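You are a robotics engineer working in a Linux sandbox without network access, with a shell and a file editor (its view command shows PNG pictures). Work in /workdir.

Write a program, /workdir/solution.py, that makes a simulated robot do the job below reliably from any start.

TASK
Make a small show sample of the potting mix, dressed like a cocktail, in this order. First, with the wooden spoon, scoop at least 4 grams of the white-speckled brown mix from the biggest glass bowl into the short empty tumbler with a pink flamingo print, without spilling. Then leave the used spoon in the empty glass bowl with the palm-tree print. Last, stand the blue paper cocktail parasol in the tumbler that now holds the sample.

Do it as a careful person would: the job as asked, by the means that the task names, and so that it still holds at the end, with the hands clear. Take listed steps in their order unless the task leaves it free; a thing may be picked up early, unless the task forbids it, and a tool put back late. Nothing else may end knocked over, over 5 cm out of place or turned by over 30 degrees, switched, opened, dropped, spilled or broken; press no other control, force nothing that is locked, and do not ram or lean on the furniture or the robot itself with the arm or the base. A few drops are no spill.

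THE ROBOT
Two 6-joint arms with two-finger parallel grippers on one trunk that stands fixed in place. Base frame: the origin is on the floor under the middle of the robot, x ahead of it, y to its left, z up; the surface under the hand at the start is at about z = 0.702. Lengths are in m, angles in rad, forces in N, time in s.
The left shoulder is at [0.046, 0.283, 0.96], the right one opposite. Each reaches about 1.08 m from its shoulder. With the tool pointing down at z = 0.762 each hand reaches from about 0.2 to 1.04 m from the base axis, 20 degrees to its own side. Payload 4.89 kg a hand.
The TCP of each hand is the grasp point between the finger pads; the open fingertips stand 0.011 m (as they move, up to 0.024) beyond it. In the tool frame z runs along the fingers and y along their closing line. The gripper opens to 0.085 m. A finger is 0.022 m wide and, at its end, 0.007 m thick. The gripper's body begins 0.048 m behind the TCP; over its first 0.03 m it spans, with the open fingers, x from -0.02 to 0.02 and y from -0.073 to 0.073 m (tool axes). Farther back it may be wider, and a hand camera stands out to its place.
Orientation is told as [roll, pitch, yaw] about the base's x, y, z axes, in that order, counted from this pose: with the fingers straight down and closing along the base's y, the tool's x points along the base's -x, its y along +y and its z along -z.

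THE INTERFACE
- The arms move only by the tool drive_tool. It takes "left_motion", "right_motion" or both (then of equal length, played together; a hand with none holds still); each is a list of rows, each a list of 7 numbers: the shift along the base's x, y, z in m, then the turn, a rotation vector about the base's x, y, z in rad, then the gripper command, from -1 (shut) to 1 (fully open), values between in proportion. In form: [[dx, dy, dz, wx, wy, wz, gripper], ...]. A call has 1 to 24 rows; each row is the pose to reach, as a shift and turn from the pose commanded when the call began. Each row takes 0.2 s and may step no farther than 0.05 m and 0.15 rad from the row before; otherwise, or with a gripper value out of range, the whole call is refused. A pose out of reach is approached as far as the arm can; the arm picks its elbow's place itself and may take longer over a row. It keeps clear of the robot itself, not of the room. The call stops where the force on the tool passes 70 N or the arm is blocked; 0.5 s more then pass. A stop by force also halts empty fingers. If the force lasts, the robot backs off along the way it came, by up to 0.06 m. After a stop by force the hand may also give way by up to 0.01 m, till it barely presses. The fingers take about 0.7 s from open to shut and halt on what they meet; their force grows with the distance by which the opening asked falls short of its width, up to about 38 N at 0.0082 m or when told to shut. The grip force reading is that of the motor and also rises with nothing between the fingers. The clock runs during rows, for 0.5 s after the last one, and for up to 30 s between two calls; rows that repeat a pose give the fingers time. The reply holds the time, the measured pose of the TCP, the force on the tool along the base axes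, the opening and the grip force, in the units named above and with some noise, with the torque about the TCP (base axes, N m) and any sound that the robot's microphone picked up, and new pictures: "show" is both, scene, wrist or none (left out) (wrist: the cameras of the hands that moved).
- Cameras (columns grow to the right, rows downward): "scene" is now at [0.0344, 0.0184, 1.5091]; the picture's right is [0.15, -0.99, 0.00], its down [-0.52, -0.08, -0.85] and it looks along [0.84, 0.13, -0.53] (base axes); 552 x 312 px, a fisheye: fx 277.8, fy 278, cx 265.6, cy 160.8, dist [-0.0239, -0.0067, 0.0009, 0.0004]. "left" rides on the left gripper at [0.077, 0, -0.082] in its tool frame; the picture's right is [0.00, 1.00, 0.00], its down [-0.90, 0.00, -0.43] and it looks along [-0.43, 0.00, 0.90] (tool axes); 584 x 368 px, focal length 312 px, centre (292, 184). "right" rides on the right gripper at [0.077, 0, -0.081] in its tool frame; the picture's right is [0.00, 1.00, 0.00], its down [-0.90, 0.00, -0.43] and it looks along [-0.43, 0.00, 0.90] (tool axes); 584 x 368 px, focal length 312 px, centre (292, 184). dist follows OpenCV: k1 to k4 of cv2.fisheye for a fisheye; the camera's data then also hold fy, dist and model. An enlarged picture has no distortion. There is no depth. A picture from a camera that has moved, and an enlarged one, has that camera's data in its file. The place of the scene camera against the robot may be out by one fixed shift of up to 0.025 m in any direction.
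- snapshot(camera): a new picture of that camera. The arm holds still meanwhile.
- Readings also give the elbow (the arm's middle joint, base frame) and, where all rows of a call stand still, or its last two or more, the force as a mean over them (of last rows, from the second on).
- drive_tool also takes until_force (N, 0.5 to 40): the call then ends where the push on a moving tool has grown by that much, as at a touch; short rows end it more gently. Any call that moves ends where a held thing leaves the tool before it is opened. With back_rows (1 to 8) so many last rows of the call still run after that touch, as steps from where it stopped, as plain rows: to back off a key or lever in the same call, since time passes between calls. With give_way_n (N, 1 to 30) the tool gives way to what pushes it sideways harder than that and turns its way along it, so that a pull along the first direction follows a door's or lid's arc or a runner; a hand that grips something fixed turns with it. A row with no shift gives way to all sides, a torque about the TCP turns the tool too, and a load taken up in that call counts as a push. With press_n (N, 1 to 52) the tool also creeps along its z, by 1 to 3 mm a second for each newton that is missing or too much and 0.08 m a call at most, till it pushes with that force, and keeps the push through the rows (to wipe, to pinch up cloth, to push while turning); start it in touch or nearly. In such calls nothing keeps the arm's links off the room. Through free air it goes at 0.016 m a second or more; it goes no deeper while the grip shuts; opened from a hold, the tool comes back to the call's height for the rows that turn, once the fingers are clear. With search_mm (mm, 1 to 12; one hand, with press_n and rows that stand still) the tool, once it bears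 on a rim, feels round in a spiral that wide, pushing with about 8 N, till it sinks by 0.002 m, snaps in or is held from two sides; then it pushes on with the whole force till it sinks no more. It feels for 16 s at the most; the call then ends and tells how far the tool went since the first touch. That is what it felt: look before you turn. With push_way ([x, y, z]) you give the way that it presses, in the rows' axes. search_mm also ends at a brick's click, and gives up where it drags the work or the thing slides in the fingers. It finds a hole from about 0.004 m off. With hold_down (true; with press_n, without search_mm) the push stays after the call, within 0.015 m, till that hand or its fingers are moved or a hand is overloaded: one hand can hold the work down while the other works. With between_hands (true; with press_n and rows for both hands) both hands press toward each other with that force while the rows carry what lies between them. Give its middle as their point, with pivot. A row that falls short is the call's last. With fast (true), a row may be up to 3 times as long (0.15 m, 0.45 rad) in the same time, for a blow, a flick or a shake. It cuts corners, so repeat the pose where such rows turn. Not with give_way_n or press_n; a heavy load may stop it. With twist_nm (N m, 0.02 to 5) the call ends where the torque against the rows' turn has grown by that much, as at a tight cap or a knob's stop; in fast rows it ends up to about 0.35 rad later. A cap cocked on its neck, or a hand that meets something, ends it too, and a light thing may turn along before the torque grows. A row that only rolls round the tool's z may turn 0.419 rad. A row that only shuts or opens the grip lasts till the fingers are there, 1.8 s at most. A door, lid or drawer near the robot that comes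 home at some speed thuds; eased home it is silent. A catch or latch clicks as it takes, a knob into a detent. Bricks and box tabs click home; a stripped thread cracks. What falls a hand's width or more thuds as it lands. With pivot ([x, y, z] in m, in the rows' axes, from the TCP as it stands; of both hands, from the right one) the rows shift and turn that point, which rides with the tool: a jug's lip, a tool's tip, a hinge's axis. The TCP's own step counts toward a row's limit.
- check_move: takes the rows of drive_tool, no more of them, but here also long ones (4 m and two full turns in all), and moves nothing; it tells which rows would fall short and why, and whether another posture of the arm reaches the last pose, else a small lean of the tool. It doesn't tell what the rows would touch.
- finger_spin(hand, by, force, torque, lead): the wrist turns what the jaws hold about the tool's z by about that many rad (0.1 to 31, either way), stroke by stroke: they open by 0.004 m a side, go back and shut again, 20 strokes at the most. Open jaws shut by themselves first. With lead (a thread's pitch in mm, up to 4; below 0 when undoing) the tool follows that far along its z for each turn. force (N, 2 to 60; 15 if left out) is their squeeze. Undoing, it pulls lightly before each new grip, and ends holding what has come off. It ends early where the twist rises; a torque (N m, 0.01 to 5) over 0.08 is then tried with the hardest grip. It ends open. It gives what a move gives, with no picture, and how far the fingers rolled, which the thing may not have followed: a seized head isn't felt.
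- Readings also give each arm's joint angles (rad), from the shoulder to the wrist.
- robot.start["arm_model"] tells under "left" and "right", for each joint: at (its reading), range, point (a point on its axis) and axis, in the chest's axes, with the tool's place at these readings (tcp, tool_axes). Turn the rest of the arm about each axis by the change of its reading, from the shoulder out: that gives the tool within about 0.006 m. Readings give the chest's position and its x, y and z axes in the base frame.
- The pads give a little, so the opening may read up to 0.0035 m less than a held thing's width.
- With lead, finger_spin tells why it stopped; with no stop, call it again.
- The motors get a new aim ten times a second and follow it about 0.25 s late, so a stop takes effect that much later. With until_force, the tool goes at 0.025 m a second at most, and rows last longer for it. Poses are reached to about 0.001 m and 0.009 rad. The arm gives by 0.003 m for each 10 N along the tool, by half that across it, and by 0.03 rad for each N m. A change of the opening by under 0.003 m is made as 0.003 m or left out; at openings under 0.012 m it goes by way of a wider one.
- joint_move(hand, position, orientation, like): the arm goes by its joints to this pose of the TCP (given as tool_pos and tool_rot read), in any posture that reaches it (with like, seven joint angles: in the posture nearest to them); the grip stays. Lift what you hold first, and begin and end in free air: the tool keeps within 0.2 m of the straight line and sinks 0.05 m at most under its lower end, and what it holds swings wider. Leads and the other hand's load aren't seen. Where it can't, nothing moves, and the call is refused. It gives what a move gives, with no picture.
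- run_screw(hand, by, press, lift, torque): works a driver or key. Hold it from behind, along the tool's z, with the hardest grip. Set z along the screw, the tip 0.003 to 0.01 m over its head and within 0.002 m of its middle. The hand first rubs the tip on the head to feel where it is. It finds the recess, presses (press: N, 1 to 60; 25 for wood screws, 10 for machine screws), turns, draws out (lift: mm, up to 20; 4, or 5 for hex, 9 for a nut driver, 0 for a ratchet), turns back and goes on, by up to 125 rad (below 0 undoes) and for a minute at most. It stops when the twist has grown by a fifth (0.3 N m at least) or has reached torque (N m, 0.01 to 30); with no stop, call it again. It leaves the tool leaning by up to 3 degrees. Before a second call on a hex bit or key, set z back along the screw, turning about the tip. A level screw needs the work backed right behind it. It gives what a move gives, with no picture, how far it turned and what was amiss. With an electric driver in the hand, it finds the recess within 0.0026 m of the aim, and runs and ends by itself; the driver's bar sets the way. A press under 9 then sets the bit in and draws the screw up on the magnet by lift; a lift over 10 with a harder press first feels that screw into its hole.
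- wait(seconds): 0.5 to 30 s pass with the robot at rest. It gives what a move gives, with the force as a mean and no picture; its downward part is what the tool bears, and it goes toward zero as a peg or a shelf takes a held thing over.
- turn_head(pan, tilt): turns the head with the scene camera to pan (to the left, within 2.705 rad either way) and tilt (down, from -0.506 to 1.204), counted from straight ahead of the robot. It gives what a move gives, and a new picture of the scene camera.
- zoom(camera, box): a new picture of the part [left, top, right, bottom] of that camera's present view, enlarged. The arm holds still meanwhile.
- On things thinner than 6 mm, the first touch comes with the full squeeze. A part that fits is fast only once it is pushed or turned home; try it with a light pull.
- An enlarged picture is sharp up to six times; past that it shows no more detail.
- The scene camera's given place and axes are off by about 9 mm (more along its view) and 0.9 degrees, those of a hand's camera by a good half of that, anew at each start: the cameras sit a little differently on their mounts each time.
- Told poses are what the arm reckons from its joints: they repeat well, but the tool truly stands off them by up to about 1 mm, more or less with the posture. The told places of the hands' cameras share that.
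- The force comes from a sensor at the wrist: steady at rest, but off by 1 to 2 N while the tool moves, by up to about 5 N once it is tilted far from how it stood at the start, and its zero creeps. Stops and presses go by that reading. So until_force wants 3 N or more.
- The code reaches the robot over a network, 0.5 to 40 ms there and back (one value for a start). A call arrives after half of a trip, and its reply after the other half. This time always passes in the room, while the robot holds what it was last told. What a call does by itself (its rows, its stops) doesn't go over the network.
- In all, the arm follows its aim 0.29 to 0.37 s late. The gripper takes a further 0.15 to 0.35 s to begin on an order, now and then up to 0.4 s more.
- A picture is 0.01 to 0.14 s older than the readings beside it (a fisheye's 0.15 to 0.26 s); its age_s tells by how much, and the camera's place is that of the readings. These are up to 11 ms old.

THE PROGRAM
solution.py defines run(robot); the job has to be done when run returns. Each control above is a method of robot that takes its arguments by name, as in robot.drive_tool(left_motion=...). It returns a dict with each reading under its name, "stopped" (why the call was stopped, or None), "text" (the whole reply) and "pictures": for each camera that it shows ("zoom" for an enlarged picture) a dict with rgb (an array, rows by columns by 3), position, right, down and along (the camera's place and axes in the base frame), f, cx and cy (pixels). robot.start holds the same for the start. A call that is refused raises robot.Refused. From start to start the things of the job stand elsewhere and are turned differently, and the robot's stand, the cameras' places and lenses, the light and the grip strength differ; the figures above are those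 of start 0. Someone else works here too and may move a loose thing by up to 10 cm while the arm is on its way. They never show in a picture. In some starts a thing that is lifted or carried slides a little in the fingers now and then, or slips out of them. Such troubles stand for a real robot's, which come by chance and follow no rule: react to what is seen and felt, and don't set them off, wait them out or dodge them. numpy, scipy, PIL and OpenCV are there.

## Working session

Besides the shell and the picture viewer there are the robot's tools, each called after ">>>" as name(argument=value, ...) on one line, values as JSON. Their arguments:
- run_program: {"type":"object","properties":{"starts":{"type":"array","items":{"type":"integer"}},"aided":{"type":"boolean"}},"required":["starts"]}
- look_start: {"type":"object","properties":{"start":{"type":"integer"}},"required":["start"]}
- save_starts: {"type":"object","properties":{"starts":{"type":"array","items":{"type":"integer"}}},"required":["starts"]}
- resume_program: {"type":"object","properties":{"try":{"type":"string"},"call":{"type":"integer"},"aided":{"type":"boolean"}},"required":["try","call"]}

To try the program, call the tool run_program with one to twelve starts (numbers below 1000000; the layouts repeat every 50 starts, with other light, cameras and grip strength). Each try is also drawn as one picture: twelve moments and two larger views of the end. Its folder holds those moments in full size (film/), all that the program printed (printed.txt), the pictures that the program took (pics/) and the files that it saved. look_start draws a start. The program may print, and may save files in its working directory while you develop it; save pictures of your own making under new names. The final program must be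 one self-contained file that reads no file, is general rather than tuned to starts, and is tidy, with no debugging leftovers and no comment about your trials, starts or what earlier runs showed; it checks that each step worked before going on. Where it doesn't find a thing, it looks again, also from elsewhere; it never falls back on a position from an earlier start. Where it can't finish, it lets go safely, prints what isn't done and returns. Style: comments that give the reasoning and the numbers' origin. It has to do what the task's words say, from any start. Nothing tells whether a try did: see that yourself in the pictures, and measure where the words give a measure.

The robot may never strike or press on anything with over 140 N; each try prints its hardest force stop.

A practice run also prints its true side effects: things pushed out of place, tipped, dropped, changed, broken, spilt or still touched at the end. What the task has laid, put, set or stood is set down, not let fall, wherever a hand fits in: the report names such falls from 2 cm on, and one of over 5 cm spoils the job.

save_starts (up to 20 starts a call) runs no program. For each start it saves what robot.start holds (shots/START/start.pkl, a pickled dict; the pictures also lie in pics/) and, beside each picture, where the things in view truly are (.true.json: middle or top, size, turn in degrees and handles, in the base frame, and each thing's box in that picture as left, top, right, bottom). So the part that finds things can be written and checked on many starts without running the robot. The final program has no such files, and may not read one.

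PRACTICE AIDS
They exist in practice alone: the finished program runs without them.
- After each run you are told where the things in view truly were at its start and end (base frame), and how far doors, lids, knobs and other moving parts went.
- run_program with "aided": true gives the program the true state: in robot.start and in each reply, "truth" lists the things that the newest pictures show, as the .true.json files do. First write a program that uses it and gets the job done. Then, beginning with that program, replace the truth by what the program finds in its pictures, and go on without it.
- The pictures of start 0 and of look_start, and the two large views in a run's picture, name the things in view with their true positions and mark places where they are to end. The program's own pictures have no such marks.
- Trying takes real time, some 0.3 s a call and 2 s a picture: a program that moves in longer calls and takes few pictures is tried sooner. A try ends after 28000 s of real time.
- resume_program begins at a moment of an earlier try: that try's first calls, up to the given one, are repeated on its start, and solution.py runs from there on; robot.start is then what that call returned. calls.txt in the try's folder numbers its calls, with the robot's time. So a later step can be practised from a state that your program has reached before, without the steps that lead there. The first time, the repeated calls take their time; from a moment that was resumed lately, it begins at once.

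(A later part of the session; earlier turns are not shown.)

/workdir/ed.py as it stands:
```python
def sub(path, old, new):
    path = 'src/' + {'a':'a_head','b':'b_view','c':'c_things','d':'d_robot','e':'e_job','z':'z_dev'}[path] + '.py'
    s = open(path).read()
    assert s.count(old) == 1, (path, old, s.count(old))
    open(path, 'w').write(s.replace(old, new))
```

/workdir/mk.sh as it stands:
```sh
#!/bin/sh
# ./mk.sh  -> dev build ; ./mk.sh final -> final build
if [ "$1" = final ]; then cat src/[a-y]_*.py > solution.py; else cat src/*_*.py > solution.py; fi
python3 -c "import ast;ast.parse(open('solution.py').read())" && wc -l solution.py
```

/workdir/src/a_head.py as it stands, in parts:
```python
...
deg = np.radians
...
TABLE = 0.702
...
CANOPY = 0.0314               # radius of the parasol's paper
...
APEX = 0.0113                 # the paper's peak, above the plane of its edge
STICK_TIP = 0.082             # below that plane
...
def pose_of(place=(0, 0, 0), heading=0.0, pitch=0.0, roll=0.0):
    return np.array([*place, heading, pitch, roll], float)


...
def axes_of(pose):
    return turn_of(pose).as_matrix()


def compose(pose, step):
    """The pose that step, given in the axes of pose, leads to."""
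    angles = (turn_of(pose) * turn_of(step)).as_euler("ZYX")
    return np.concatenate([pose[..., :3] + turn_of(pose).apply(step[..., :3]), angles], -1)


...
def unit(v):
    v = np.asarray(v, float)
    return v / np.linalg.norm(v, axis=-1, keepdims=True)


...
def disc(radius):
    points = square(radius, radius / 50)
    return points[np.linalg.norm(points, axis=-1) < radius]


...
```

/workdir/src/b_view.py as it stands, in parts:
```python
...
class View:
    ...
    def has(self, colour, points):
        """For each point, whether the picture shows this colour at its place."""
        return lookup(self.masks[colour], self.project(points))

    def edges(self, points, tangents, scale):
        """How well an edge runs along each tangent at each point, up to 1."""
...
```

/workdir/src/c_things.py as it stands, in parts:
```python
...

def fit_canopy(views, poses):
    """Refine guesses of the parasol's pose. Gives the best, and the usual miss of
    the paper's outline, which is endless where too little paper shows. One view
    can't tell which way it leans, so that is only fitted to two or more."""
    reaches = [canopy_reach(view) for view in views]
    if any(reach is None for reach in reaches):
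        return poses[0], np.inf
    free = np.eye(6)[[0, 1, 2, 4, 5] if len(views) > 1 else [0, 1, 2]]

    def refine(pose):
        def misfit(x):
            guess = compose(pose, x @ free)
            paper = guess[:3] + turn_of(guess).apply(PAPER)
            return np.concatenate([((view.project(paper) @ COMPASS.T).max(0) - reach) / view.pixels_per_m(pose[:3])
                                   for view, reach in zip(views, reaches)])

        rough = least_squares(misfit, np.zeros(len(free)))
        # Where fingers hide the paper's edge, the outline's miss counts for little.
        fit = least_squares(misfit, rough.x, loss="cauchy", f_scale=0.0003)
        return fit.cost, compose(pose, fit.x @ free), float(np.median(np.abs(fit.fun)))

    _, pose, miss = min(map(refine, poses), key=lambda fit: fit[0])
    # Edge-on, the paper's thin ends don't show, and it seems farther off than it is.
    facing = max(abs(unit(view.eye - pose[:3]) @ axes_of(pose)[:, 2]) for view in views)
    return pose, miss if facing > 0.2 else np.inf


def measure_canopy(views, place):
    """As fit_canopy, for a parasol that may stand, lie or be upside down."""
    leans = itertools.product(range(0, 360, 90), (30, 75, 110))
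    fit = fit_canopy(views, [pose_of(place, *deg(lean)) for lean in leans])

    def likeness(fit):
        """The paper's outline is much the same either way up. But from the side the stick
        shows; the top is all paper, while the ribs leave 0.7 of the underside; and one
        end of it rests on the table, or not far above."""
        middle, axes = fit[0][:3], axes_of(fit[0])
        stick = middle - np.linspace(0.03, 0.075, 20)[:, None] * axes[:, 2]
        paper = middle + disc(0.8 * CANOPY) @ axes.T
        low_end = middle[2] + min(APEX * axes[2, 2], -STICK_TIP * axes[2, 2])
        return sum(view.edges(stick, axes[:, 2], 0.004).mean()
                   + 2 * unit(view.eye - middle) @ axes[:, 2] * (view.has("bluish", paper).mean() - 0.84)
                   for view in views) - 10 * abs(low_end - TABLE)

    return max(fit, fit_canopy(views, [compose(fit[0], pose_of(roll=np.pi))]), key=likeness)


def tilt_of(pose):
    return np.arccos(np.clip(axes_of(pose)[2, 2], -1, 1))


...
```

```bash
cd /workdir && sed -n 330,610p src/e_job.py; cat t41.py t42.py
```

```text
    def bring_spoon(self, glass, way, pace, swing=0.0):
        """Bring the held spoon to a glass by stages, following it if it is moved."""
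        for _ in tries(6, f"the {glass.name} doesn't stay in sight and in place"):
            if self.close_in(self.right, self.tip_way(glass, way, swing), lambda: self.glass_and_hold(glass), pace):
                return

    def lay_spoon(self, glass):
        """Set the held spoon down with its head in a bowl and its handle on the rim."""
        arm = self.right
        ahead, height, pitch = RESTS[glass]
        self.bring_spoon(glass, [(ahead - 0.01, glass.rim + 0.07, 5), (ahead, glass.rim + 0.012, pitch)], pace=0.7)
        # Fingers that would meet the rim keep the handle higher.
        rests = self.tip_way(glass, [(ahead, height, pitch + more) for more in range(0, 20, 2)])
        free = (r for r in rests if clearance(gripper_at(compose(r, arm.hold)), self.places.items()) > 0.003)
        self.spoon = arm.put(next(free, rests[-1]))

    def take_spoon_to_work(self):
        """Only fingertips can take a spoon off the table, and in them it would
        pivot. So it is first laid in the big bowl, where its handle stands free."""
        for _ in tries(8, "no hold on the spoon"):
            views = self.find_spoon()
            hold = self.first_in_reach(self.working_holds(), *self.tip_way(BIG, SCOOP[:3]))
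            if hold is None:
                self.carry_spoon(views, BIG)
            elif self.grip_spoon(hold):
                return

    def scoop(self, swing):
        self.bring_spoon(BIG, OVER_MIX, 0.6, swing)
        self.right.move(*self.tip_way(BIG, SCOOP, swing), pace=0.3, touch=10)
        self.right.move(*self.tip_way(BIG, SHED, swing), pace=0.6)

    def pour(self):
        self.bring_spoon(TUMBLER, OVER_TUMBLER, pace=0.9)
        self.right.move(*self.tip_way(TUMBLER, POUR), pace=0.35)
        self.right.move(*self.tip_way(TUMBLER, OUT_OF_TUMBLER), pace=0.7)

    def grains_in_tumbler(self):
        for _ in tries(3, "the tumbler is out of sight"):
            if self.left.face(self.places[TUMBLER]) and self.glass_stands(TUMBLER, self.left):
                view = self.left.look(self.places[TUMBLER], 0.05)
                self.places[TUMBLER], _ = fit_rim(view, TUMBLER, self.places[TUMBLER])
                self.left.park()
                return count_grains(view, self.places[TUMBLER])

    def fill_tumbler(self):
        for count in tries(6, "too little mix has reached the tumbler"):
            try:
                self.take_spoon_to_work()
                # If the bowl is moved out of this hold's reach, the next round takes another.
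                with suppress(OutOfReach):
                    # A scoop leaves a furrow, so further ones go to either side of it.
                    self.scoop(swing=deg((0, 12, -12)[count % 3]))
                    self.pour()
                self.lay_spoon(BIG)
            except Slipped:
                self.spoon = None
                self.right.park()
            if self.grains_in_tumbler() >= ENOUGH:
                return

    def leave_spoon(self):
        for _ in tries(8, "the spoon doesn't come to rest in the empty bowl"):
            views = self.find_spoon()
            if self.bowl_with(self.spoon) is EMPTY:
                self.right.park()
                return
            try:
                self.carry_spoon(views, EMPTY)
            except Slipped:
                self.spoon = None

    # ------------------------------------------------------------ the parasol

    def measure_parasol(self, place):
        """Its pose from two close views, or None if it isn't there. Where the paper
        shows edge-on or shaded, the fit fails, and further sides are tried."""
        arm = self.left
        if not arm.face(place):
            return None
        views = [arm.look(place, 0.12)]
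        place = guess_canopy(views[0])
        for shift in [] if place is None else [(-0.03, -0.12, 0), (0, 0.24, 0), (0.1, -0.12, 0)]:
            if arm.step(shift):
                view = arm.look(place, 0.065)
                pose, miss = min((measure_canopy([other, view], place) for other in views), key=lambda fit: fit[1])
                if miss < 0.001:
                    # No part of it can lie below the table.
                    lowest = turn_of(pose).apply([*PAPER, -STICK_TIP * UP])[:, 2].min()
                    return raised(pose, max(0, TABLE - pose[2] - lowest))
                views.append(view)
        return None

    def find_parasol(self, *last_seen):
        for place in itertools.chain(last_seen, (guess_canopy(view) for view, _ in self.overviews())):
            pose = None if place is None else self.measure_parasol(place)
            if pose is not None:
                return pose
        raise GiveUp("the parasol is nowhere to be seen")

    def easiest(self, poses, ranks, view=None):
        """Of these poses of the parasol and ranks of holds, turned any way about its stick,
        the best pair in reach: with the hand upright, ahead and on its own side, and its
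        way in clear of the things in the view, if any. Gives None twice if there is none."""
        arm = self.left
        glassware = view and self.glassware_near(poses[0], view)

        def cost(pose, hold):
            hand = compose(pose, hold)
            points = gripper_at(hand)
            wrist, forearm = arm.wrist_joints(hand)
            # The forearm, 0.06 in radius, has to pass over the tumblers. The wrist's
            # turn ends near the headings that point back at its shoulder.
            if (points[:, 2].min() < TABLE + 0.001 or forearm[2] < TUMBLER.rim + 0.06
                    or not deg(-150) < hand[3] < deg(120)):
                return np.inf
            way_in = [points + back * axes_of(hand)[:, 2] for back in (0, 0.06, 0.12) if view]
            return (2 * tilt_of(hand) + 0.2 * abs(hand[3]) + 2 * apart(wrist, arm.rest)
                    + sum(crowding(stage, glassware, [view]) for stage in way_in) + 2 * self.setbacks(points))

        def in_reach(pose, hold):
            """Both from above and along the fingers."""
            hand = compose(pose, hold)
            return all(arm.reaches(*arm.route(near), hand)
                       for near in (carrying(hand, hold), compose(hand, pose_of(0.11 * UP))))

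        turned = [(rank, compose(pose_of(heading=turn), hold))
                  for rank, holds in enumerate(ranks) for hold in holds for turn in deg(range(0, 360, 15))]
        rated = sorted(((cost(pose, hold) + 0.5 * rank, pose, hold) for pose in poses for rank, hold in turned),
                       key=lambda entry: entry[0])
        return next((pair for total, *pair in rated[:40] if total < np.inf and in_reach(*pair)), (None, None))

    def take_parasol(self, pose, slack):
        """Gives the hand's hold on it, or None if it wasn't caught. On the knob, the
        fingers have to come within slack of the paper's peak."""
        arm, views = self.left, []
        stands = tilt_of(pose) < deg(45)
        _, hold = self.easiest([pose], STANDING_HOLDS) if stands else self.easiest([pose], FALLEN_HOLDS, arm.look())
        if hold is None:
            return None

        def still():
            """The looks on the way in also measure it anew, and better. But a fallen
            one may show edge-on, or be hidden by the fingers."""
            nonlocal pose
            view = arm.look(pose[:3], 0.055)
            seen, miss = fit_canopy([view], [pose])
            if miss > 0.001:
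                return not stands
            if np.linalg.norm(seen[:3] - pose[:3]) > (0.006 if views else 0.015):
                return False
            views.append(view)
            pose, _ = fit_canopy(views, [seen])
            return True

        def short_of_grip(by):
            return compose(compose(pose, hold), pose_of(by * UP))

        def shallow():
            seen, miss = fit_canopy([arm.look(pose[:3], 0.055)], [pose])
            meant = compose(arm.pose, inverse(hold))
            return miss < 0.001 and hold[2] > 0 and compose(inverse(seen), meant)[2] > slack

        arm.width = 0.02
        with suppress(OutOfReach):
            # A fallen one may lie by tall things, so the hand feels its way down to it.
            if self.close_in(arm, map(short_of_grip, (0.11, 0.06, 0.02)), still, touch=None if stands else 4):
                arm.move(short_of_grip(0), touch=3)
                if not arm.take(pose_of(), KNOB) or shallow():
                    arm.fingers(0.02)
                    arm.move(short_of_grip(0.11))
        if arm.taken_at is None:
            self.bad_grips += [] if stands else [gripper_at(short_of_grip(0)).mean(0)]
            return None
        way = [compose(p, hold) for p in drawing_out(pose)] if stands else [short_of_grip(0.05)]
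        arm.move(*way, carrying(way[-1], hold), pace=0.6)
        arm.cruise = TABLE
        return hold

    def lay_parasol(self, hold):
        """Lay it on its side on bare table, where it can be taken by the surest hold.
        About 0.42 ahead, the hand has room to lean either way."""
        arm = self.left
        middle = at((0.42, self.places[TUMBLER][1] + 0.2), TABLE)
        view = self.head.look(middle, 0.2)

        def cost(spot):
            return crowding(spot + disc(0.08), self.places.items(), [view]) + apart(spot, middle)

        for spot in sorted(middle + square(0.06, 0.03).reshape(-1, 3), key=cost)[:8]:
            # Its ribs touch the table, and its tip is 0.01 over it.
            poses = [pose_of(spot + 0.032 * UP, heading, deg(75)) for heading in deg(range(90, 271, 45))]
            pose, turned = self.easiest(poses, [[hold]], view)
            if pose is not None:
                arm.travel(carrying(compose(pose, turned), turned))
                arm.put(compose(pose, turned))
                return pose
        raise GiveUp("no room to lay the parasol down")

    def set_parasol(self, hold, side):
        """Gives where it was set, or None if the hold doesn't allow that. So little mix
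        can't hold it up, and let go in the middle it would swing far over. So its tip
        is set near the wall, and its stick against the rim."""
        arm = self.left

        def upright(tip_height):
            return pose_of(at(self.places[TUMBLER], tip_height + STICK_TIP))

        def leaning():
            tip = at(self.places[TUMBLER], FLOOR + 0.001) + 0.020 * level(side)
            return compose(pose_of(tip, 0, deg(7) * np.cos(side), -deg(7) * np.sin(side)), pose_of(STICK_TIP * UP))

        _, hold = self.easiest([leaning()], [[hold]], self.head.look(self.places[TUMBLER], 0.25))
        if hold is None:
            return None
        for _ in tries(6, "the tumbler doesn't stay in sight and in place"):
            over = compose(upright(TUMBLER.rim + 0.012), hold)
            if self.close_in(arm, [carrying(over, hold), over], lambda: self.glass_stands(TUMBLER, arm)):
                break
        arm.move(compose(upright(FLOOR + 0.035), hold))
        arm.put(compose(leaning(), hold))
        return leaning()

    def in_tumbler(self, pose):
        tip = compose(pose, pose_of(-STICK_TIP * UP))
        self.glass_stands(TUMBLER, self.left)
        return apart(tip, self.places[TUMBLER]) < TUMBLER.radius + 0.005 and tip[2] < TUMBLER.rim - 0.03

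    def stand_parasol(self):
        pose, settings = self.find_parasol(), 0
        for count in tries(14, "the parasol doesn't come to stand in the tumbler"):
            set_at = None
            with suppress(Slipped):
                # A look is good to 0.0005; if no hold is deep enough, less will have to do.
                hold = self.take_parasol(pose, slack=0.001 + 0.0001 * count)
                if hold is not None:
                    set_at = self.set_parasol(hold, BARE_SIDES[settings % 3])
                    pose = self.lay_parasol(hold) if set_at is None else set_at
            pose = self.find_parasol(pose[:3])
            settings += set_at is not None
            # If it has slid along the rim into a deep lean, another side is tried.
            if set_at is not None and self.in_tumbler(pose) and (tilt_of(pose) < deg(20) or settings >= 3):
                self.left.park()
                return

    def let_go(self):
        """Put back whatever a hand still holds, or failing that set it straight
        down, and draw the hands clear."""
        for arm in (self.right, self.left):
            troubles = suppress(GiveUp, Slipped, arm.robot.Refused)
            with troubles:
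                if arm.taken_at is not None:
                    arm.put_back()
            with troubles:
                if arm.taken_at is not None:
                    arm.put(raised(arm.place, TABLE - arm.place[2]))
            with troubles:
                arm.park()


def run(robot):
    job = Job(robot)
    steps = [("find the glassware", job.survey),
             ("scoop the sample into the tumbler", job.fill_tumbler),
             ("leave the spoon in the empty bowl", job.leave_spoon),
             ("stand the parasol in the tumbler", job.stand_parasol)]
    for count, (_, step) in enumerate(steps):
        try:
            step()
        except (GiveUp, robot.Refused) as trouble:
            print(f"Stopped: {trouble}. Not done:", "; ".join(name for name, _ in steps[count:]))
            job.let_go()
            return
    print("Done.")
exec(open('loads.py').read().split("if __name__")[0])
from multiprocessing import Pool
def fit1(views, reaches, pose):
    free = np.eye(6)[[0, 1, 2, 4, 5]]
    def misfit(x):
        guess = compose(pose, x @ free)
        paper = guess[:3] + turn_of(guess).apply(PAPER)
        return np.concatenate([((view.project(paper) @ COMPASS.T).max(0) - reach) / view.pixels_per_m(pose[:3]) for view, reach in zip(views, reaches)])
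    rough = least_squares(misfit, np.zeros(len(free)))
    fit = least_squares(misfit, rough.x, loss="cauchy", f_scale=0.0003)
    p=compose(pose, fit.x @ free); middle, axes = p[:3], axes_of(p)
    stick = middle - np.linspace(0.03, 0.075, 20)[:, None] * axes[:, 2]
    paper = middle + disc(0.8 * CANOPY) @ axes.T
    low_end = middle[2] + min(APEX * axes[2, 2], -STICK_TIP * axes[2, 2])
    dots=[unit(v.eye-middle)@axes[:,2] for v in views]
    return p,[fit.cost,np.median(abs(fit.fun)),np.minimum(abs(fit.fun),0.002).mean(),sum(v.edges(stick, axes[:, 2], 0.004).mean() for v in views),sum(2*d*(v.has('bluish',paper).mean()-0.84) for d,v in zip(dots,views)),low_end-TABLE,max(map(abs,dots))]
def job(a):
    r,n=a
    vs=[lv(r,n-1),lv(r,n)]
    if not all('measure_parasol' in v.p['stack'] for v in vs): return
    reaches=[canopy_reach(v) for v in vs]; place=guess_canopy(vs[0])
    if place is None or any(x is None for x in reaches): return
    t=vs[1].p['truth'].get(PN)
    return r,n,t,[fit1(vs,reaches,pose_of(place,*deg(l))) for l in itertools.product(range(0,360,90),(30,70,110,150))]
items=[]
for f in sorted(glob.glob('runs/0[67]*/log.txt')):
    r=f.split('/')[1]
    if int(r[:3])<66: continue
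    L=[re.sub(' +',' ',l).strip() for l in open(f).read().split('\n')]; seen=set()
    for a,b in zip(L,L[1:]):
        m,m2=re.search(r'canopy (\d+) 2 \[(.*?)\] ([\d.]+) (\d+) miss',a),re.search(r'canopy (\d+) 2 ',b)
        if m and m2 and m[1]==m2[1]:
            key=(int(m[4])//10,tuple(int(x)//30 for x in m[2].split()))
            if key in seen: continue
            seen.add(key); items.append((r,int(m[1])))
with Pool(2) as P: res=[x for x in P.map(job,items) if x]
pickle.dump(res,open('t41.pkl','wb')); print(len(res))
exec(open('loads.py').read().split("if __name__")[0])
res=pickle.load(open('t41.pkl','rb'))
def err(p,t): return np.linalg.norm((np.array(t['centre'])-p[:3])@axes_of(p)+[0,0,0.0312])
for k,ws,wr in itertools.product((2000,4000,8000),(1,2),(10,20)):
    E=[];bad=[];rej=0
    for r,n,t,fits in res:
        F=np.array([f for p,f in fits]); sc=-k*F[:,2]+ws*F[:,3]+F[:,4]-wr*abs(F[:,5]); i=np.argmax(sc)
        if F[i,1]>0.001 or F[i,6]<0.2: rej+=1; continue
        e=err(fits[i][0],t); E.append(e)
        if e>0.009: bad.append('%s:%d/%d/%d'%(r[1:3]+r[9:],t['tilt'],np.degrees(tilt_of(fits[i][0])),e*1000))
    print(k,ws,wr,'rej',rej,mm(np.percentile(E,[50,90,99])),*bad)
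```

```bash
cd /workdir && python3 - <<'EOF'
from ed import sub
sub('c','''def fit_canopy(views, poses):
    """Refine guesses of the parasol's pose. Gives the best, and the usual miss of
''','''def likeness(views, pose):
    """What speaks for this pose of the parasol, apart from the paper's outline, which is much
    the same either way up. From the side the stick shows; the top is all paper, while the
    ribs leave 0.7 of the underside; and one end of it rests on the table, or not far above."""
    middle, axes = pose[:3], axes_of(pose)
    stick = middle - np.linspace(0.03, 0.075, 20)[:, None] * axes[:, 2]
    paper = middle + disc(0.8 * CANOPY) @ axes.T
    low_end = middle[2] + min(APEX * axes[2, 2], -STICK_TIP * axes[2, 2])
    return sum(view.edges(stick, axes[:, 2], 0.004).mean()
               + 2 * unit(view.eye - middle) @ axes[:, 2] * (view.has("bluish", paper).mean() - 0.84)
               for view in views) - 10 * abs(low_end - TABLE)


def fit_canopy(views, poses):
    """Refine guesses of the parasol's pose. Gives the likeliest, and the usual miss of
''')
sub('c','''        return fit.cost, compose(pose, fit.x @ free), float(np.median(np.abs(fit.fun)))

    _, pose, miss = min(map(refine, poses), key=lambda fit: fit[0])
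''','''        pose, misses = compose(pose, fit.x @ free), np.abs(fit.fun)
        # A mean miss of 0.0005 weighs as much as a stick in plain view.
        return likeness(views, pose) - np.minimum(misses, 0.002).mean() / 0.0005, pose, np.median(misses)

    _, pose, miss = max(map(refine, poses), key=lambda fit: fit[0])
''')
s=open('src/c_things.py').read()
i=s.index('def measure_canopy'); j=s.index('def tilt_of')
s=s[:i]+'''def measure_canopy(views, place):
    """As fit_canopy, for a parasol that may stand, lie or be upside down."""
    leans = itertools.product(range(0, 360, 90), (30, 70, 110, 150))
    return fit_canopy(views, [pose_of(place, *deg(lean)) for lean in leans])


'''+s[j:]
open('src/c_things.py','w').write(s)
EOF
./mk.sh; cat rep.py | head -60
```

```text
1562 solution.py
exec(open('loads.py').read().split("if __name__")[0])
items=[]
for f in sorted(glob.glob('runs/%s_*/log.txt'%sys.argv[1])):
    r=f.split('/')[1]; L=open(f).read().split('\n'); print('==',r)
    for l in L:
        if 'stirrer' in l or 'straw' in l: continue
        if 'wooden spoon' in l and 'lay_spoon' in l and max(abs(int(x)) for x in re.search(r'\[(.*?)\]',l)[1].split())<13: continue
        if 'stop:' in l and 'force' in l and 'grip_spoon' in l: continue
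        if re.search('MOVED|stop:|text:|False|None|Trace|Error',l) or re.search(r'track \d+ [a-z ]+ [1-9]',l): print('  ',re.sub(' +',' ',l)[:150])
    hs=[l for l in L if re.search(r'^ *[\d.]+ +(hold|grip True|laid|spoon) ',l) and 'err' in l]
    E=np.array([[int(x) for x in re.search(r'err c \[(.*?)\]',l)[1].split(',')] for l in hs]) if hs else np.zeros((1,3))
    print('   err range',E.min(0),E.max(0),[re.sub(' +',' ',l)[:62] for l in L if 'canopy' in l][-1:])
    for m in re.finditer(r'count (\d+) ([\d.]+)',open(f).read()):
        v=lv(r,int(m[1])); items.append((crop(v,at(v.p['places']['tumbler'],0.73),0.06,260),f'{r[9:]}: {m[2]}'))
sheet(items,cols=6,size=260)
```

>>> run_program(starts=[266,267,268,269,270,271,272,273,274,275,276,277], aided=true)

```text
start 266: the program ran to its end; ended at 308 s after 395 calls; force stops 0; side effects: none; picture: runs/078_start266/film.png
truly, at the start (base frame, m): wooden spoon middle [0.545, -0.115, 0.71], turned 88.0 degrees; big palm-print bowl middle [0.9, -0.056, 0.758], turned -90.0 degrees; flamingo tumbler middle [0.434, 0.053, 0.745], turned -92.0 degrees; medium palm-print bowl middle [0.675, -0.125, 0.742], turned -85.0 degrees; paper cocktail parasol middle [0.921, 0.169, 0.83], turned -85.0 degrees; potted climbing plant middle [0.79, -0.32, 0.815], turned -90.0 degrees; small nursery pot middle [0.595, -0.37, 0.744], turned -90.0 degrees; flour scoop middle [0.565, 0.18, 0.723], turned -86.0 degrees; small flamingo bowl middle [0.71, 0.245, 0.738], turned -35.0 degrees; small palm-print bowl middle [0.725, 0.075, 0.738], turned -70.0 degrees; plain glass tumbler middle [0.615, 0.375, 0.745], turned -20.0 degrees; flamingo tumbler middle [0.979, -0.21, 0.745], turned -90.0 degrees;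 kitchen scale middle [0.635, -0.575, 0.711], turned -90.0 degrees; palm-print tumbler middle [0.74, 0.385, 0.745], turned 0.0 degrees
truly, at the end (base frame, m): wooden spoon middle [0.601, -0.15, 0.789], turned 19.0 degrees; big palm-print bowl middle [0.9, -0.056, 0.758], turned -90.0 degrees; flamingo tumbler middle [0.434, 0.053, 0.745], turned -92.0 degrees; medium palm-print bowl middle [0.675, -0.125, 0.742], turned -85.0 degrees; paper cocktail parasol middle [0.455, 0.065, 0.76], turned -74.0 degrees; small nursery pot middle [0.595, -0.37, 0.744], turned -90.0 degrees; plain glass tumbler middle [0.615, 0.375, 0.745], turned -20.0 degrees
truly, parts that move: kitchen scale tare button slides from 0 (shut) to 2 (open) mm: -0 at the start, -0 to -0 on the way, -0 at the end; left table drawer slides from 0 (shut) to 300 (open) mm: 0 at the start, 0 to 0 on the way, 0 at the end; right table drawer slides from 0 (shut) to 300 (open) mm: 0 at the start, 0 to 0 on the way, 0 at the end; pull-out reading board slides from 0 (shut) to 150 (open) mm: 150 at the start, 150 to 150 on the way, 150 at the end
count 13.3
Done.

start 267: the program ran to its end; ended at 306 s after 417 calls; force stops 0; side effects: none; picture: runs/078_start267/film.png
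truly, at the start (base frame, m): wooden spoon middle [0.545, -0.165, 0.71], turned 88.0 degrees; big palm-print bowl middle [0.9, -0.106, 0.758], turned -90.0 degrees; flamingo tumbler middle [0.442, -0.047, 0.745], turned -22.0 degrees; medium palm-print bowl middle [0.675, -0.175, 0.742], turned -85.0 degrees; paper cocktail parasol middle [0.921, 0.119, 0.83], turned -85.0 degrees; potted climbing plant middle [0.79, -0.37, 0.815], turned -90.0 degrees; flour scoop middle [0.565, 0.13, 0.723], turned -86.0 degrees; small nursery pot middle [0.595, -0.42, 0.744], turned -90.0 degrees; plain glass tumbler middle [0.615, 0.325, 0.745], turned -20.0 degrees; small flamingo bowl middle [0.71, 0.195, 0.738], turned -35.0 degrees; small palm-print bowl middle [0.725, 0.025, 0.738], turned -70.0 degrees; palm-print tumbler middle [0.74, 0.335, 0.745], turned 0.0 degrees
truly, at the end (base frame, m): wooden spoon middle [0.584, -0.25, 0.789], turned 9.0 degrees; big palm-print bowl middle [0.9, -0.106, 0.758], turned -90.0 degrees; flamingo tumbler middle [0.442, -0.047, 0.745], turned -22.0 degrees; medium palm-print bowl middle [0.661, -0.24, 0.742], turned -85.0 degrees; paper cocktail parasol middle [0.42, -0.061, 0.76], turned -85.0 degrees; small nursery pot middle [0.595, -0.42, 0.744], turned -90.0 degrees
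truly, parts that move: left table drawer slides from 0 (shut) to 300 (open) mm: 0 at the start, 0 to 0 on the way, 0 at the end; right table drawer slides from 0 (shut) to 300 (open) mm: 0 at the start, 0 to 0 on the way, 0 at the end; kitchen scale tare button slides from 0 (shut) to 2 (open) mm: -0 at the start, -0 to -0 on the way, -0 at the end; pull-out reading board slides from 0 (shut) to 150 (open) mm: 150 at the start, 150 to 150 on the way, 150 at the end
count 14.1
Done.

start 268: the program ran to its end; ended at 243 s after 313 calls; force stops 0; side effects: none; picture: runs/078_start268/film.png
truly, at the start (base frame, m): wooden spoon middle [0.545, -0.165, 0.71], turned 88.0 degrees; big palm-print bowl middle [0.9, -0.106, 0.758], turned -90.0 degrees; flamingo tumbler middle [0.331, -0.028, 0.745], turned 107.0 degrees; medium palm-print bowl middle [0.675, -0.175, 0.742], turned -85.0 degrees; paper cocktail parasol middle [0.921, 0.119, 0.83], turned -85.0 degrees; small flamingo bowl middle [0.71, 0.195, 0.738], turned -35.0 degrees; plain glass tumbler middle [0.615, 0.325, 0.745], turned -20.0 degrees; flour scoop middle [0.565, 0.13, 0.723], turned -86.0 degrees; palm-print tumbler middle [0.74, 0.335, 0.745], turned 0.0 degrees; potted climbing plant middle [0.79, -0.37, 0.815], turned -90.0 degrees; small palm-print bowl middle [0.725, 0.025, 0.738], turned -70.0 degrees; small nursery pot middle [0.595, -0.42, 0.744], turned -90.0 degrees; spotted paper straw middle [0.942, 0.115, 0.825], turned -88.0 degrees; potted tradescantia middle [0.909, 0.258, 0.863], turned -90.0 degrees; tall flamingo glass middle [0.929, 0.12, 0.782], turned -90.0 degrees
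truly, at the end (base frame, m): wooden spoon middle [0.6, -0.195, 0.789], turned 15.0 degrees; big palm-print bowl middle [0.9, -0.106, 0.758], turned -90.0 degrees; flamingo tumbler middle [0.331, -0.028, 0.745], turned 107.0 degrees; medium palm-print bowl middle [0.675, -0.175, 0.742], turned -85.0 degrees; paper cocktail parasol middle [0.309, -0.042, 0.76], turned -85.0 degrees; small nursery pot middle [0.595, -0.42, 0.744], turned -90.0 degrees
truly, parts that move: left table drawer slides from 0 (shut) to 300 (open) mm: 0 at the start, 0 to 0 on the way, 0 at the end; pull-out reading board slides from 0 (shut) to 150 (open) mm: 150 at the start, 150 to 150 on the way, 150 at the end
count 13.1
Done.

start 269: the program ran to its end; ended at 275 s after 345 calls; force stops 0; side effects: none; picture: runs/078_start269/film.png
truly, at the start (base frame, m): wooden spoon middle [0.495, -0.165, 0.71], turned 88.0 degrees; big palm-print bowl middle [0.85, -0.105, 0.758], turned -90.0 degrees; flamingo tumbler middle [0.308, -0.058, 0.745], turned -37.0 degrees; medium palm-print bowl middle [0.625, -0.175, 0.742], turned -85.0 degrees; paper cocktail parasol middle [0.871, 0.12, 0.83], turned -85.0 degrees; potted climbing plant middle [0.74, -0.37, 0.815], turned -90.0 degrees; small nursery pot middle [0.545, -0.42, 0.744], turned -90.0 degrees; flour scoop middle [0.515, 0.13, 0.723], turned -86.0 degrees; small flamingo bowl middle [0.66, 0.195, 0.738], turned -35.0 degrees; plain glass tumbler middle [0.565, 0.325, 0.745], turned -20.0 degrees; small palm-print bowl middle [0.675, 0.025, 0.738], turned -70.0 degrees; palm-print tumbler middle [0.69, 0.335, 0.745], turned 0.0 degrees; flamingo stirrer middle [0.888, 0.129, 0.808], turned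 -89.0 degrees
truly, at the end (base frame, m): wooden spoon middle [0.55, -0.197, 0.789], turned 15.0 degrees; big palm-print bowl middle [0.85, -0.105, 0.758], turned -90.0 degrees; flamingo tumbler middle [0.308, -0.058, 0.745], turned -37.0 degrees; medium palm-print bowl middle [0.625, -0.175, 0.742], turned -85.0 degrees; paper cocktail parasol middle [0.287, -0.071, 0.76], turned -86.0 degrees; small nursery pot middle [0.545, -0.42, 0.744], turned -90.0 degrees; plain glass tumbler middle [0.565, 0.325, 0.745], turned -20.0 degrees
truly, parts that move: left table drawer slides from 0 (shut) to 300 (open) mm: 0 at the start, 0 to 0 on the way, 0 at the end; pull-out reading board slides from 0 (shut) to 150 (open) mm: 150 at the start, 150 to 150 on the way, 150 at the end
count 12.5
Done.

start 270: the program ran to its end; ended at 256 s after 318 calls; force stops 0; side effects: none; picture: runs/078_start270/film.png
truly, at the start (base frame, m): wooden spoon middle [0.595, -0.165, 0.71], turned 88.0 degrees; big palm-print bowl middle [0.95, -0.106, 0.758], turned -90.0 degrees; flamingo tumbler middle [0.468, -0.083, 0.745], turned 29.0 degrees; medium palm-print bowl middle [0.725, -0.175, 0.742], turned -85.0 degrees; paper cocktail parasol middle [0.971, 0.119, 0.83], turned -85.0 degrees; small nursery pot middle [0.645, -0.42, 0.744], turned -90.0 degrees; potted climbing plant middle [0.84, -0.37, 0.815], turned -90.0 degrees; flour scoop middle [0.615, 0.13, 0.723], turned -86.0 degrees; small flamingo bowl middle [0.76, 0.195, 0.738], turned -35.0 degrees; plain glass tumbler middle [0.665, 0.325, 0.745], turned -20.0 degrees; kitchen scale middle [0.685, -0.625, 0.711], turned -90.0 degrees; small palm-print bowl middle [0.775,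 0.025, 0.738], turned -70.0 degrees; kitchen scale tare button middle [0.599, -0.68, 0.721], slid to -0.0 (shut 0.0, open 0.002)
truly, at the end (base frame, m): wooden spoon middle [0.652, -0.196, 0.788], turned 14.0 degrees; big palm-print bowl middle [0.95, -0.106, 0.758], turned -90.0 degrees; flamingo tumbler middle [0.468, -0.083, 0.745], turned 29.0 degrees; medium palm-print bowl middle [0.725, -0.175, 0.742], turned -85.0 degrees; paper cocktail parasol middle [0.447, -0.097, 0.76], turned -85.0 degrees
truly, parts that move: kitchen scale tare button slides from 0 (shut) to 2 (open) mm: -0 at the start, -0 to -0 on the way, -0 at the end; left table drawer slides from 0 (shut) to 300 (open) mm: 0 at the start, 0 to 0 on the way, 0 at the end; right table drawer slides from 0 (shut) to 300 (open) mm: 0 at the start, 0 to 0 on the way, 0 at the end; pull-out reading board slides from 0 (shut) to 150 (open) mm: 150 at the start, 150 to 150 on the way, 150 at the end
count 16.2
Done.

start 271: the program ran to its end; ended at 289 s after 402 calls; force stops 0; side effects: none; picture: runs/078_start271/film.png
truly, at the start (base frame, m): wooden spoon middle [0.495, -0.115, 0.71], turned 88.0 degrees; big palm-print bowl middle [0.85, -0.056, 0.758], turned -90.0 degrees; flamingo tumbler middle [0.321, -0.015, 0.745], turned -104.0 degrees; medium palm-print bowl middle [0.625, -0.125, 0.742], turned -85.0 degrees; paper cocktail parasol middle [0.871, 0.169, 0.83], turned -85.0 degrees; potted climbing plant middle [0.74, -0.32, 0.815], turned -90.0 degrees; small nursery pot middle [0.545, -0.37, 0.744], turned -90.0 degrees; flour scoop middle [0.515, 0.18, 0.723], turned -86.0 degrees; small flamingo bowl middle [0.66, 0.245, 0.738],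 turned -35.0 degrees; small palm-print bowl middle [0.675, 0.075, 0.738], turned -70.0 degrees; plain glass tumbler middle [0.565, 0.375, 0.745], turned -20.0 degrees; palm-print tumbler middle [0.69, 0.385, 0.745], turned 0.0 degrees; flamingo stirrer middle [0.888, 0.179, 0.808], turned -89.0 degrees; spotted paper straw middle [0.892, 0.165, 0.825], turned -88.0 degrees
truly, at the end (base frame, m): wooden spoon middle [0.551, -0.151, 0.789], turned 21.0 degrees; big palm-print bowl middle [0.85, -0.056, 0.758], turned -90.0 degrees; flamingo tumbler middle [0.321, -0.015, 0.745], turned -104.0 degrees; medium palm-print bowl middle [0.625, -0.125, 0.742], turned -85.0 degrees; paper cocktail parasol middle [0.299, -0.029, 0.76], turned -82.0 degrees; small nursery pot middle [0.545, -0.37, 0.744], turned -90.0 degrees; plain glass tumbler middle [0.565, 0.375, 0.745], turned -20.0 degrees; kitchen scale tare button middle [0.499, -0.63, 0.721], slid to -0.0 (shut 0.0, open 0.002)
truly, parts that move: kitchen scale tare button slides from 0 (shut) to 2 (open) mm: -0 at the start, -0 to -0 on the way, -0 at the end; left table drawer slides from 0 (shut) to 300 (open) mm: 0 at the start, 0 to 0 on the way, 0 at the end; right table drawer slides from 0 (shut) to 300 (open) mm: 0 at the start, 0 to 0 on the way, 0 at the end; pull-out reading board slides from 0 (shut) to 150 (open) mm: 150 at the start, 150 to 150 on the way, 150 at the end
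count 14.4
Done.

start 272: the program ran to its end; ended at 303 s after 398 calls; force stops 0; side effects: none; picture: runs/078_start272/film.png
truly, at the start (base frame, m): wooden spoon middle [0.595, -0.115, 0.71], turned 88.0 degrees; big palm-print bowl middle [0.95, -0.056, 0.758], turned -90.0 degrees; flamingo tumbler middle [0.37, -0.001, 0.745], turned -80.0 degrees; medium palm-print bowl middle [0.725, -0.125, 0.742], turned -85.0 degrees; paper cocktail parasol middle [0.971, 0.169, 0.83], turned -85.0 degrees; small nursery pot middle [0.645, -0.37, 0.744], turned -90.0 degrees; potted climbing plant middle [0.84, -0.32, 0.815], turned -90.0 degrees; flour scoop middle [0.615, 0.18, 0.723], turned -86.0 degrees; plain glass tumbler middle [0.665, 0.375, 0.745], turned -20.0 degrees; small flamingo bowl middle [0.76, 0.245, 0.738], turned -35.0 degrees; small palm-print bowl middle [0.775, 0.075, 0.738], turned -70.0 degrees; palm-print tumbler middle [0.79, 0.385, 0.745], turned 0.0 degrees
truly, at the end (base frame, m): wooden spoon middle [0.651, -0.151, 0.789], turned 18.0 degrees; big palm-print bowl middle [0.95, -0.056, 0.758], turned -90.0 degrees; flamingo tumbler middle [0.37, -0.001, 0.745], turned -80.0 degrees; medium palm-print bowl middle [0.725, -0.125, 0.742], turned -85.0 degrees; paper cocktail parasol middle [0.348, -0.015, 0.76], turned -83.0 degrees
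truly, parts that move: left table drawer slides from 0 (shut) to 300 (open) mm: 0 at the start, 0 to 0 on the way, 0 at the end; right table drawer slides from 0 (shut) to 300 (open) mm: 0 at the start, 0 to 0 on the way, 0 at the end; pull-out reading board slides from 0 (shut) to 150 (open) mm: 150 at the start, 150 to 150 on the way, 150 at the end
count 13.1
Done.

start 273: the program ran to its end; ended at 426 s after 507 calls; force stops 0; side effects: none; picture: runs/078_start273/film.png
truly, at the start (base frame, m): wooden spoon middle [0.545, -0.115, 0.71], turned 88.0 degrees; big palm-print bowl middle [0.9, -0.056, 0.758], turned -90.0 degrees; flamingo tumbler middle [0.417, 0.034, 0.745], turned -131.0 degrees; medium palm-print bowl middle [0.675, -0.125, 0.742], turned -85.0 degrees; paper cocktail parasol middle [0.921, 0.169, 0.83], turned -85.0 degrees; flour scoop middle [0.565, 0.18, 0.723], turned -86.0 degrees; small flamingo bowl middle [0.71, 0.245, 0.738], turned -35.0 degrees; potted climbing plant middle [0.79, -0.32, 0.815], turned -90.0 degrees; small nursery pot middle [0.595, -0.37, 0.744], turned -90.0 degrees; plain glass tumbler middle [0.615, 0.375, 0.745], turned -20.0 degrees; small palm-print bowl middle [0.725, 0.075, 0.738], turned -70.0 degrees; palm-print tumbler middle [0.74, 0.385, 0.745], turned 0.0 degrees
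truly, at the end (base frame, m): wooden spoon middle [0.601, -0.15, 0.789], turned 19.0 degrees; big palm-print bowl middle [0.9, -0.056, 0.758], turned -90.0 degrees; flamingo tumbler middle [0.417, 0.034, 0.745], turned -131.0 degrees; medium palm-print bowl middle [0.675, -0.125, 0.742], turned -85.0 degrees; paper cocktail parasol middle [0.4, 0.019, 0.759], turned -71.0 degrees; small nursery pot middle [0.595, -0.37, 0.744], turned -90.0 degrees; plain glass tumbler middle [0.615, 0.375, 0.745], turned -20.0 degrees
truly, parts that move: kitchen scale tare button slides from 0 (shut) to 2 (open) mm: -0 at the start, -0 to -0 on the way, -0 at the end; left table drawer slides from 0 (shut) to 300 (open) mm: 0 at the start, 0 to 0 on the way, 0 at the end; right table drawer slides from 0 (shut) to 300 (open) mm: 0 at the start, 0 to 0 on the way, 0 at the end; pull-out reading board slides from 0 (shut) to 150 (open) mm: 150 at the start, 150 to 150 on the way, 150 at the end
count 9.9
count 17.5
Done.

start 274: the program ran to its end; ended at 244 s after 313 calls; force stops 0; side effects: none; picture: runs/078_start274/film.png
truly, at the start (base frame, m): wooden spoon middle [0.495, -0.165, 0.71], turned 88.0 degrees; big palm-print bowl middle [0.85, -0.106, 0.758], turned -90.0 degrees; flamingo tumbler middle [0.331, -0.001, 0.745], turned 174.0 degrees; medium palm-print bowl middle [0.625, -0.175, 0.742], turned -85.0 degrees; paper cocktail parasol middle [0.871, 0.119, 0.83], turned -85.0 degrees; flour scoop middle [0.515, 0.13, 0.723], turned -86.0 degrees; small flamingo bowl middle [0.66, 0.195, 0.738], turned -35.0 degrees; small nursery pot middle [0.545, -0.42, 0.744], turned -90.0 degrees; plain glass tumbler middle [0.565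, 0.325, 0.745], turned -20.0 degrees; potted climbing plant middle [0.74, -0.37, 0.815], turned -90.0 degrees; palm-print tumbler middle [0.69, 0.335, 0.745], turned 0.0 degrees; small palm-print bowl middle [0.675, 0.025, 0.738], turned -70.0 degrees
truly, at the end (base frame, m): wooden spoon middle [0.55, -0.195, 0.789], turned 16.0 degrees; big palm-print bowl middle [0.85, -0.106, 0.758], turned -90.0 degrees; flamingo tumbler middle [0.331, -0.001, 0.745], turned 174.0 degrees; medium palm-print bowl middle [0.625, -0.175, 0.742], turned -85.0 degrees; paper cocktail parasol middle [0.31, -0.015, 0.76], turned -82.0 degrees; small nursery pot middle [0.545, -0.42, 0.744], turned -90.0 degrees; plain glass tumbler middle [0.565, 0.325, 0.745], turned -20.0 degrees
truly, parts that move: left table drawer slides from 0 (shut) to 300 (open) mm: 0 at the start, 0 to 0 on the way, 0 at the end; right table drawer slides from 0 (shut) to 300 (open) mm: 0 at the start, 0 to 0 on the way, 0 at the end; pull-out reading board slides from 0 (shut) to 150 (open) mm: 150 at the start, 150 to 150 on the way, 150 at the end
count 14.8
Done.

start 275: the program ran to its end; ended at 242 s after 313 calls; force stops 0; side effects: none; picture: runs/078_start275/film.png
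truly, at the start (base frame, m): wooden spoon middle [0.545, -0.115, 0.71], turned 88.0 degrees; big palm-print bowl middle [0.9, -0.056, 0.758], turned -90.0 degrees; flamingo tumbler middle [0.342, 0.027, 0.745], turned 54.0 degrees; medium palm-print bowl middle [0.675, -0.125, 0.742], turned -85.0 degrees; paper cocktail parasol middle [0.921, 0.169, 0.83], turned -85.0 degrees; plain glass tumbler middle [0.615, 0.375, 0.745], turned -20.0 degrees; small flamingo bowl middle [0.71, 0.245, 0.738], turned -35.0 degrees; palm-print tumbler middle [0.74, 0.385, 0.745], turned 0.0 degrees; flour scoop middle [0.565, 0.18, 0.723], turned -86.0 degrees; small nursery pot middle [0.595, -0.37, 0.744], turned -90.0 degrees; small palm-print bowl middle [0.725, 0.075, 0.738], turned -70.0 degrees; potted tradescantia middle [0.909, 0.308, 0.863], turned -90.0 degrees; flamingo stirrer middle [0.938, 0.179, 0.808], turned -89.0 degrees; potted climbing plant middle [0.79, -0.32, 0.815], turned -90.0 degrees; spotted paper straw middle [0.942, 0.165, 0.825], turned -88.0 degrees; tall flamingo glass middle [0.929, 0.17, 0.782], turned -90.0 degrees
truly, at the end (base frame, m): wooden spoon middle [0.602, -0.152, 0.789], turned 19.0 degrees; big palm-print bowl middle [0.9, -0.056, 0.758], turned -90.0 degrees; flamingo tumbler middle [0.342, 0.027, 0.745], turned 54.0 degrees; medium palm-print bowl middle [0.675, -0.125, 0.742], turned -85.0 degrees; paper cocktail parasol middle [0.32, 0.013, 0.76], turned -83.0 degrees; small nursery pot middle [0.595, -0.37, 0.744], turned -90.0 degrees; plain glass tumbler middle [0.615, 0.375, 0.745], turned -20.0 degrees
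truly, parts that move: kitchen scale tare button slides from 0 (shut) to 2 (open) mm: -0 at the start, -0 to -0 on the way, -0 at the end; left table drawer slides from 0 (shut) to 300 (open) mm: 0 at the start, 0 to 0 on the way, 0 at the end; right table drawer slides from 0 (shut) to 300 (open) mm: 0 at the start, 0 to 0 on the way, 0 at the end; pull-out reading board slides from 0 (shut) to 150 (open) mm: 150 at the start, 150 to 150 on the way, 150 at the end
count 15.2
Done.

start 276: the program ran to its end; ended at 246 s after 312 calls; force stops 0; side effects: none; picture: runs/078_start276/film.png
truly, at the start (base frame, m): wooden spoon middle [0.427, -0.085, 0.71], turned -70.0 degrees; big palm-print bowl middle [0.85, -0.006, 0.758], turned -90.0 degrees; flamingo tumbler middle [0.263, 0.011, 0.745], turned -56.0 degrees; medium palm-print bowl middle [0.625, -0.075, 0.742], turned -85.0 degrees; paper cocktail parasol middle [0.871, 0.219, 0.83], turned -85.0 degrees; potted climbing plant middle [0.74, -0.27, 0.815], turned -90.0 degrees; small flamingo bowl middle [0.66, 0.295, 0.738], turned -35.0 degrees; plain glass tumbler middle [0.565, 0.425, 0.745], turned -20.0 degrees; flour scoop middle [0.515, 0.23, 0.723], turned -86.0 degrees; small nursery pot middle [0.545, -0.32, 0.744], turned -90.0 degrees; palm-print tumbler middle [0.69, 0.435, 0.745], turned 0.0 degrees; small palm-print bowl middle [0.675, 0.125, 0.738], turned -70.0 degrees; spotted paper straw middle [0.892, 0.215, 0.825], turned -88.0 degrees; potted tradescantia middle [0.859, 0.359, 0.863], turned -90.0 degrees; flamingo tumbler middle [0.929, -0.16, 0.745], turned -90.0 degrees; tall flamingo glass middle [0.879, 0.22, 0.782], turned -90.0 degrees
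truly, at the end (base frame, m): wooden spoon middle [0.554, -0.109, 0.789], turned 24.0 degrees; big palm-print bowl middle [0.85, -0.006, 0.758], turned -90.0 degrees; flamingo tumbler middle [0.263, 0.011, 0.745], turned -56.0 degrees; medium palm-print bowl middle [0.625, -0.075, 0.742], turned -85.0 degrees; paper cocktail parasol middle [0.243, -0.003, 0.76], turned -85.0 degrees; plain glass tumbler middle [0.565, 0.425, 0.745], turned -20.0 degrees; small nursery pot middle [0.545, -0.32, 0.744], turned -90.0 degrees; kitchen scale tare button middle [0.499, -0.58, 0.721], slid to -0.0 (shut 0.0, open 0.002)
truly, parts that move: kitchen scale tare button slides from 0 (shut) to 2 (open) mm: -0 at the start, -0 to -0 on the way, -0 at the end; left table drawer slides from 0 (shut) to 300 (open) mm: 0 at the start, 0 to 0 on the way, 0 at the end; pull-out reading board slides from 0 (shut) to 150 (open) mm: 150 at the start, 150 to 150 on the way, 150 at the end
count 14.0
Done.

start 277: the program ran to its end; ended at 266 s after 409 calls; force stops 0; side effects: none; picture: runs/078_start277/film.png
truly, at the start (base frame, m): wooden spoon middle [0.595, -0.115, 0.71], turned 88.0 degrees; big palm-print bowl middle [1.013, -0.02, 0.758], turned -95.0 degrees; flamingo tumbler middle [0.488, 0.017, 0.745], turned 149.0 degrees; medium palm-print bowl middle [0.725, -0.125, 0.742], turned -85.0 degrees; paper cocktail parasol middle [0.971, 0.169, 0.83], turned -85.0 degrees; small nursery pot middle [0.645, -0.37, 0.744], turned -90.0 degrees; potted climbing plant middle [0.84, -0.32, 0.815], turned -90.0 degrees; small flamingo bowl middle [0.76, 0.245, 0.738], turned -35.0 degrees; plain glass tumbler middle [0.665, 0.375, 0.745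], turned -20.0 degrees; flour scoop middle [0.615, 0.18, 0.723], turned -86.0 degrees; palm-print tumbler middle [0.79, 0.385, 0.745], turned 0.0 degrees; kitchen scale middle [0.685, -0.575, 0.711], turned -90.0 degrees; flamingo stirrer middle [0.988, 0.179, 0.808], turned -89.0 degrees; small palm-print bowl middle [0.775, 0.075, 0.738], turned -70.0 degrees; kitchen scale tare button middle [0.599, -0.63, 0.721], slid to -0.0 (shut 0.0, open 0.002); spotted paper straw middle [0.992, 0.165, 0.825], turned -88.0 degrees
truly, at the end (base frame, m): wooden spoon middle [0.651, -0.15, 0.789], turned 18.0 degrees; big palm-print bowl middle [1.013, -0.02, 0.758], turned -95.0 degrees; flamingo tumbler middle [0.488, 0.017, 0.745], turned 149.0 degrees; medium palm-print bowl middle [0.725, -0.125, 0.742], turned -85.0 degrees; paper cocktail parasol middle [0.468, 0.003, 0.76], turned -84.0 degrees
truly, parts that move: kitchen scale tare button slides from 0 (shut) to 2 (open) mm: -0 at the start, -0 to -0 on the way, -0 at the end; left table drawer slides from 0 (shut) to 300 (open) mm: 0 at the start, 0 to 0 on the way, 0 at the end; right table drawer slides from 0 (shut) to 300 (open) mm: 0 at the start, 0 to 0 on the way, 0 at the end; pull-out reading board slides from 0 (shut) to 150 (open) mm: 150 at the start, 150 to 150 on the way, 150 at the end
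count 17.2
Done.
```

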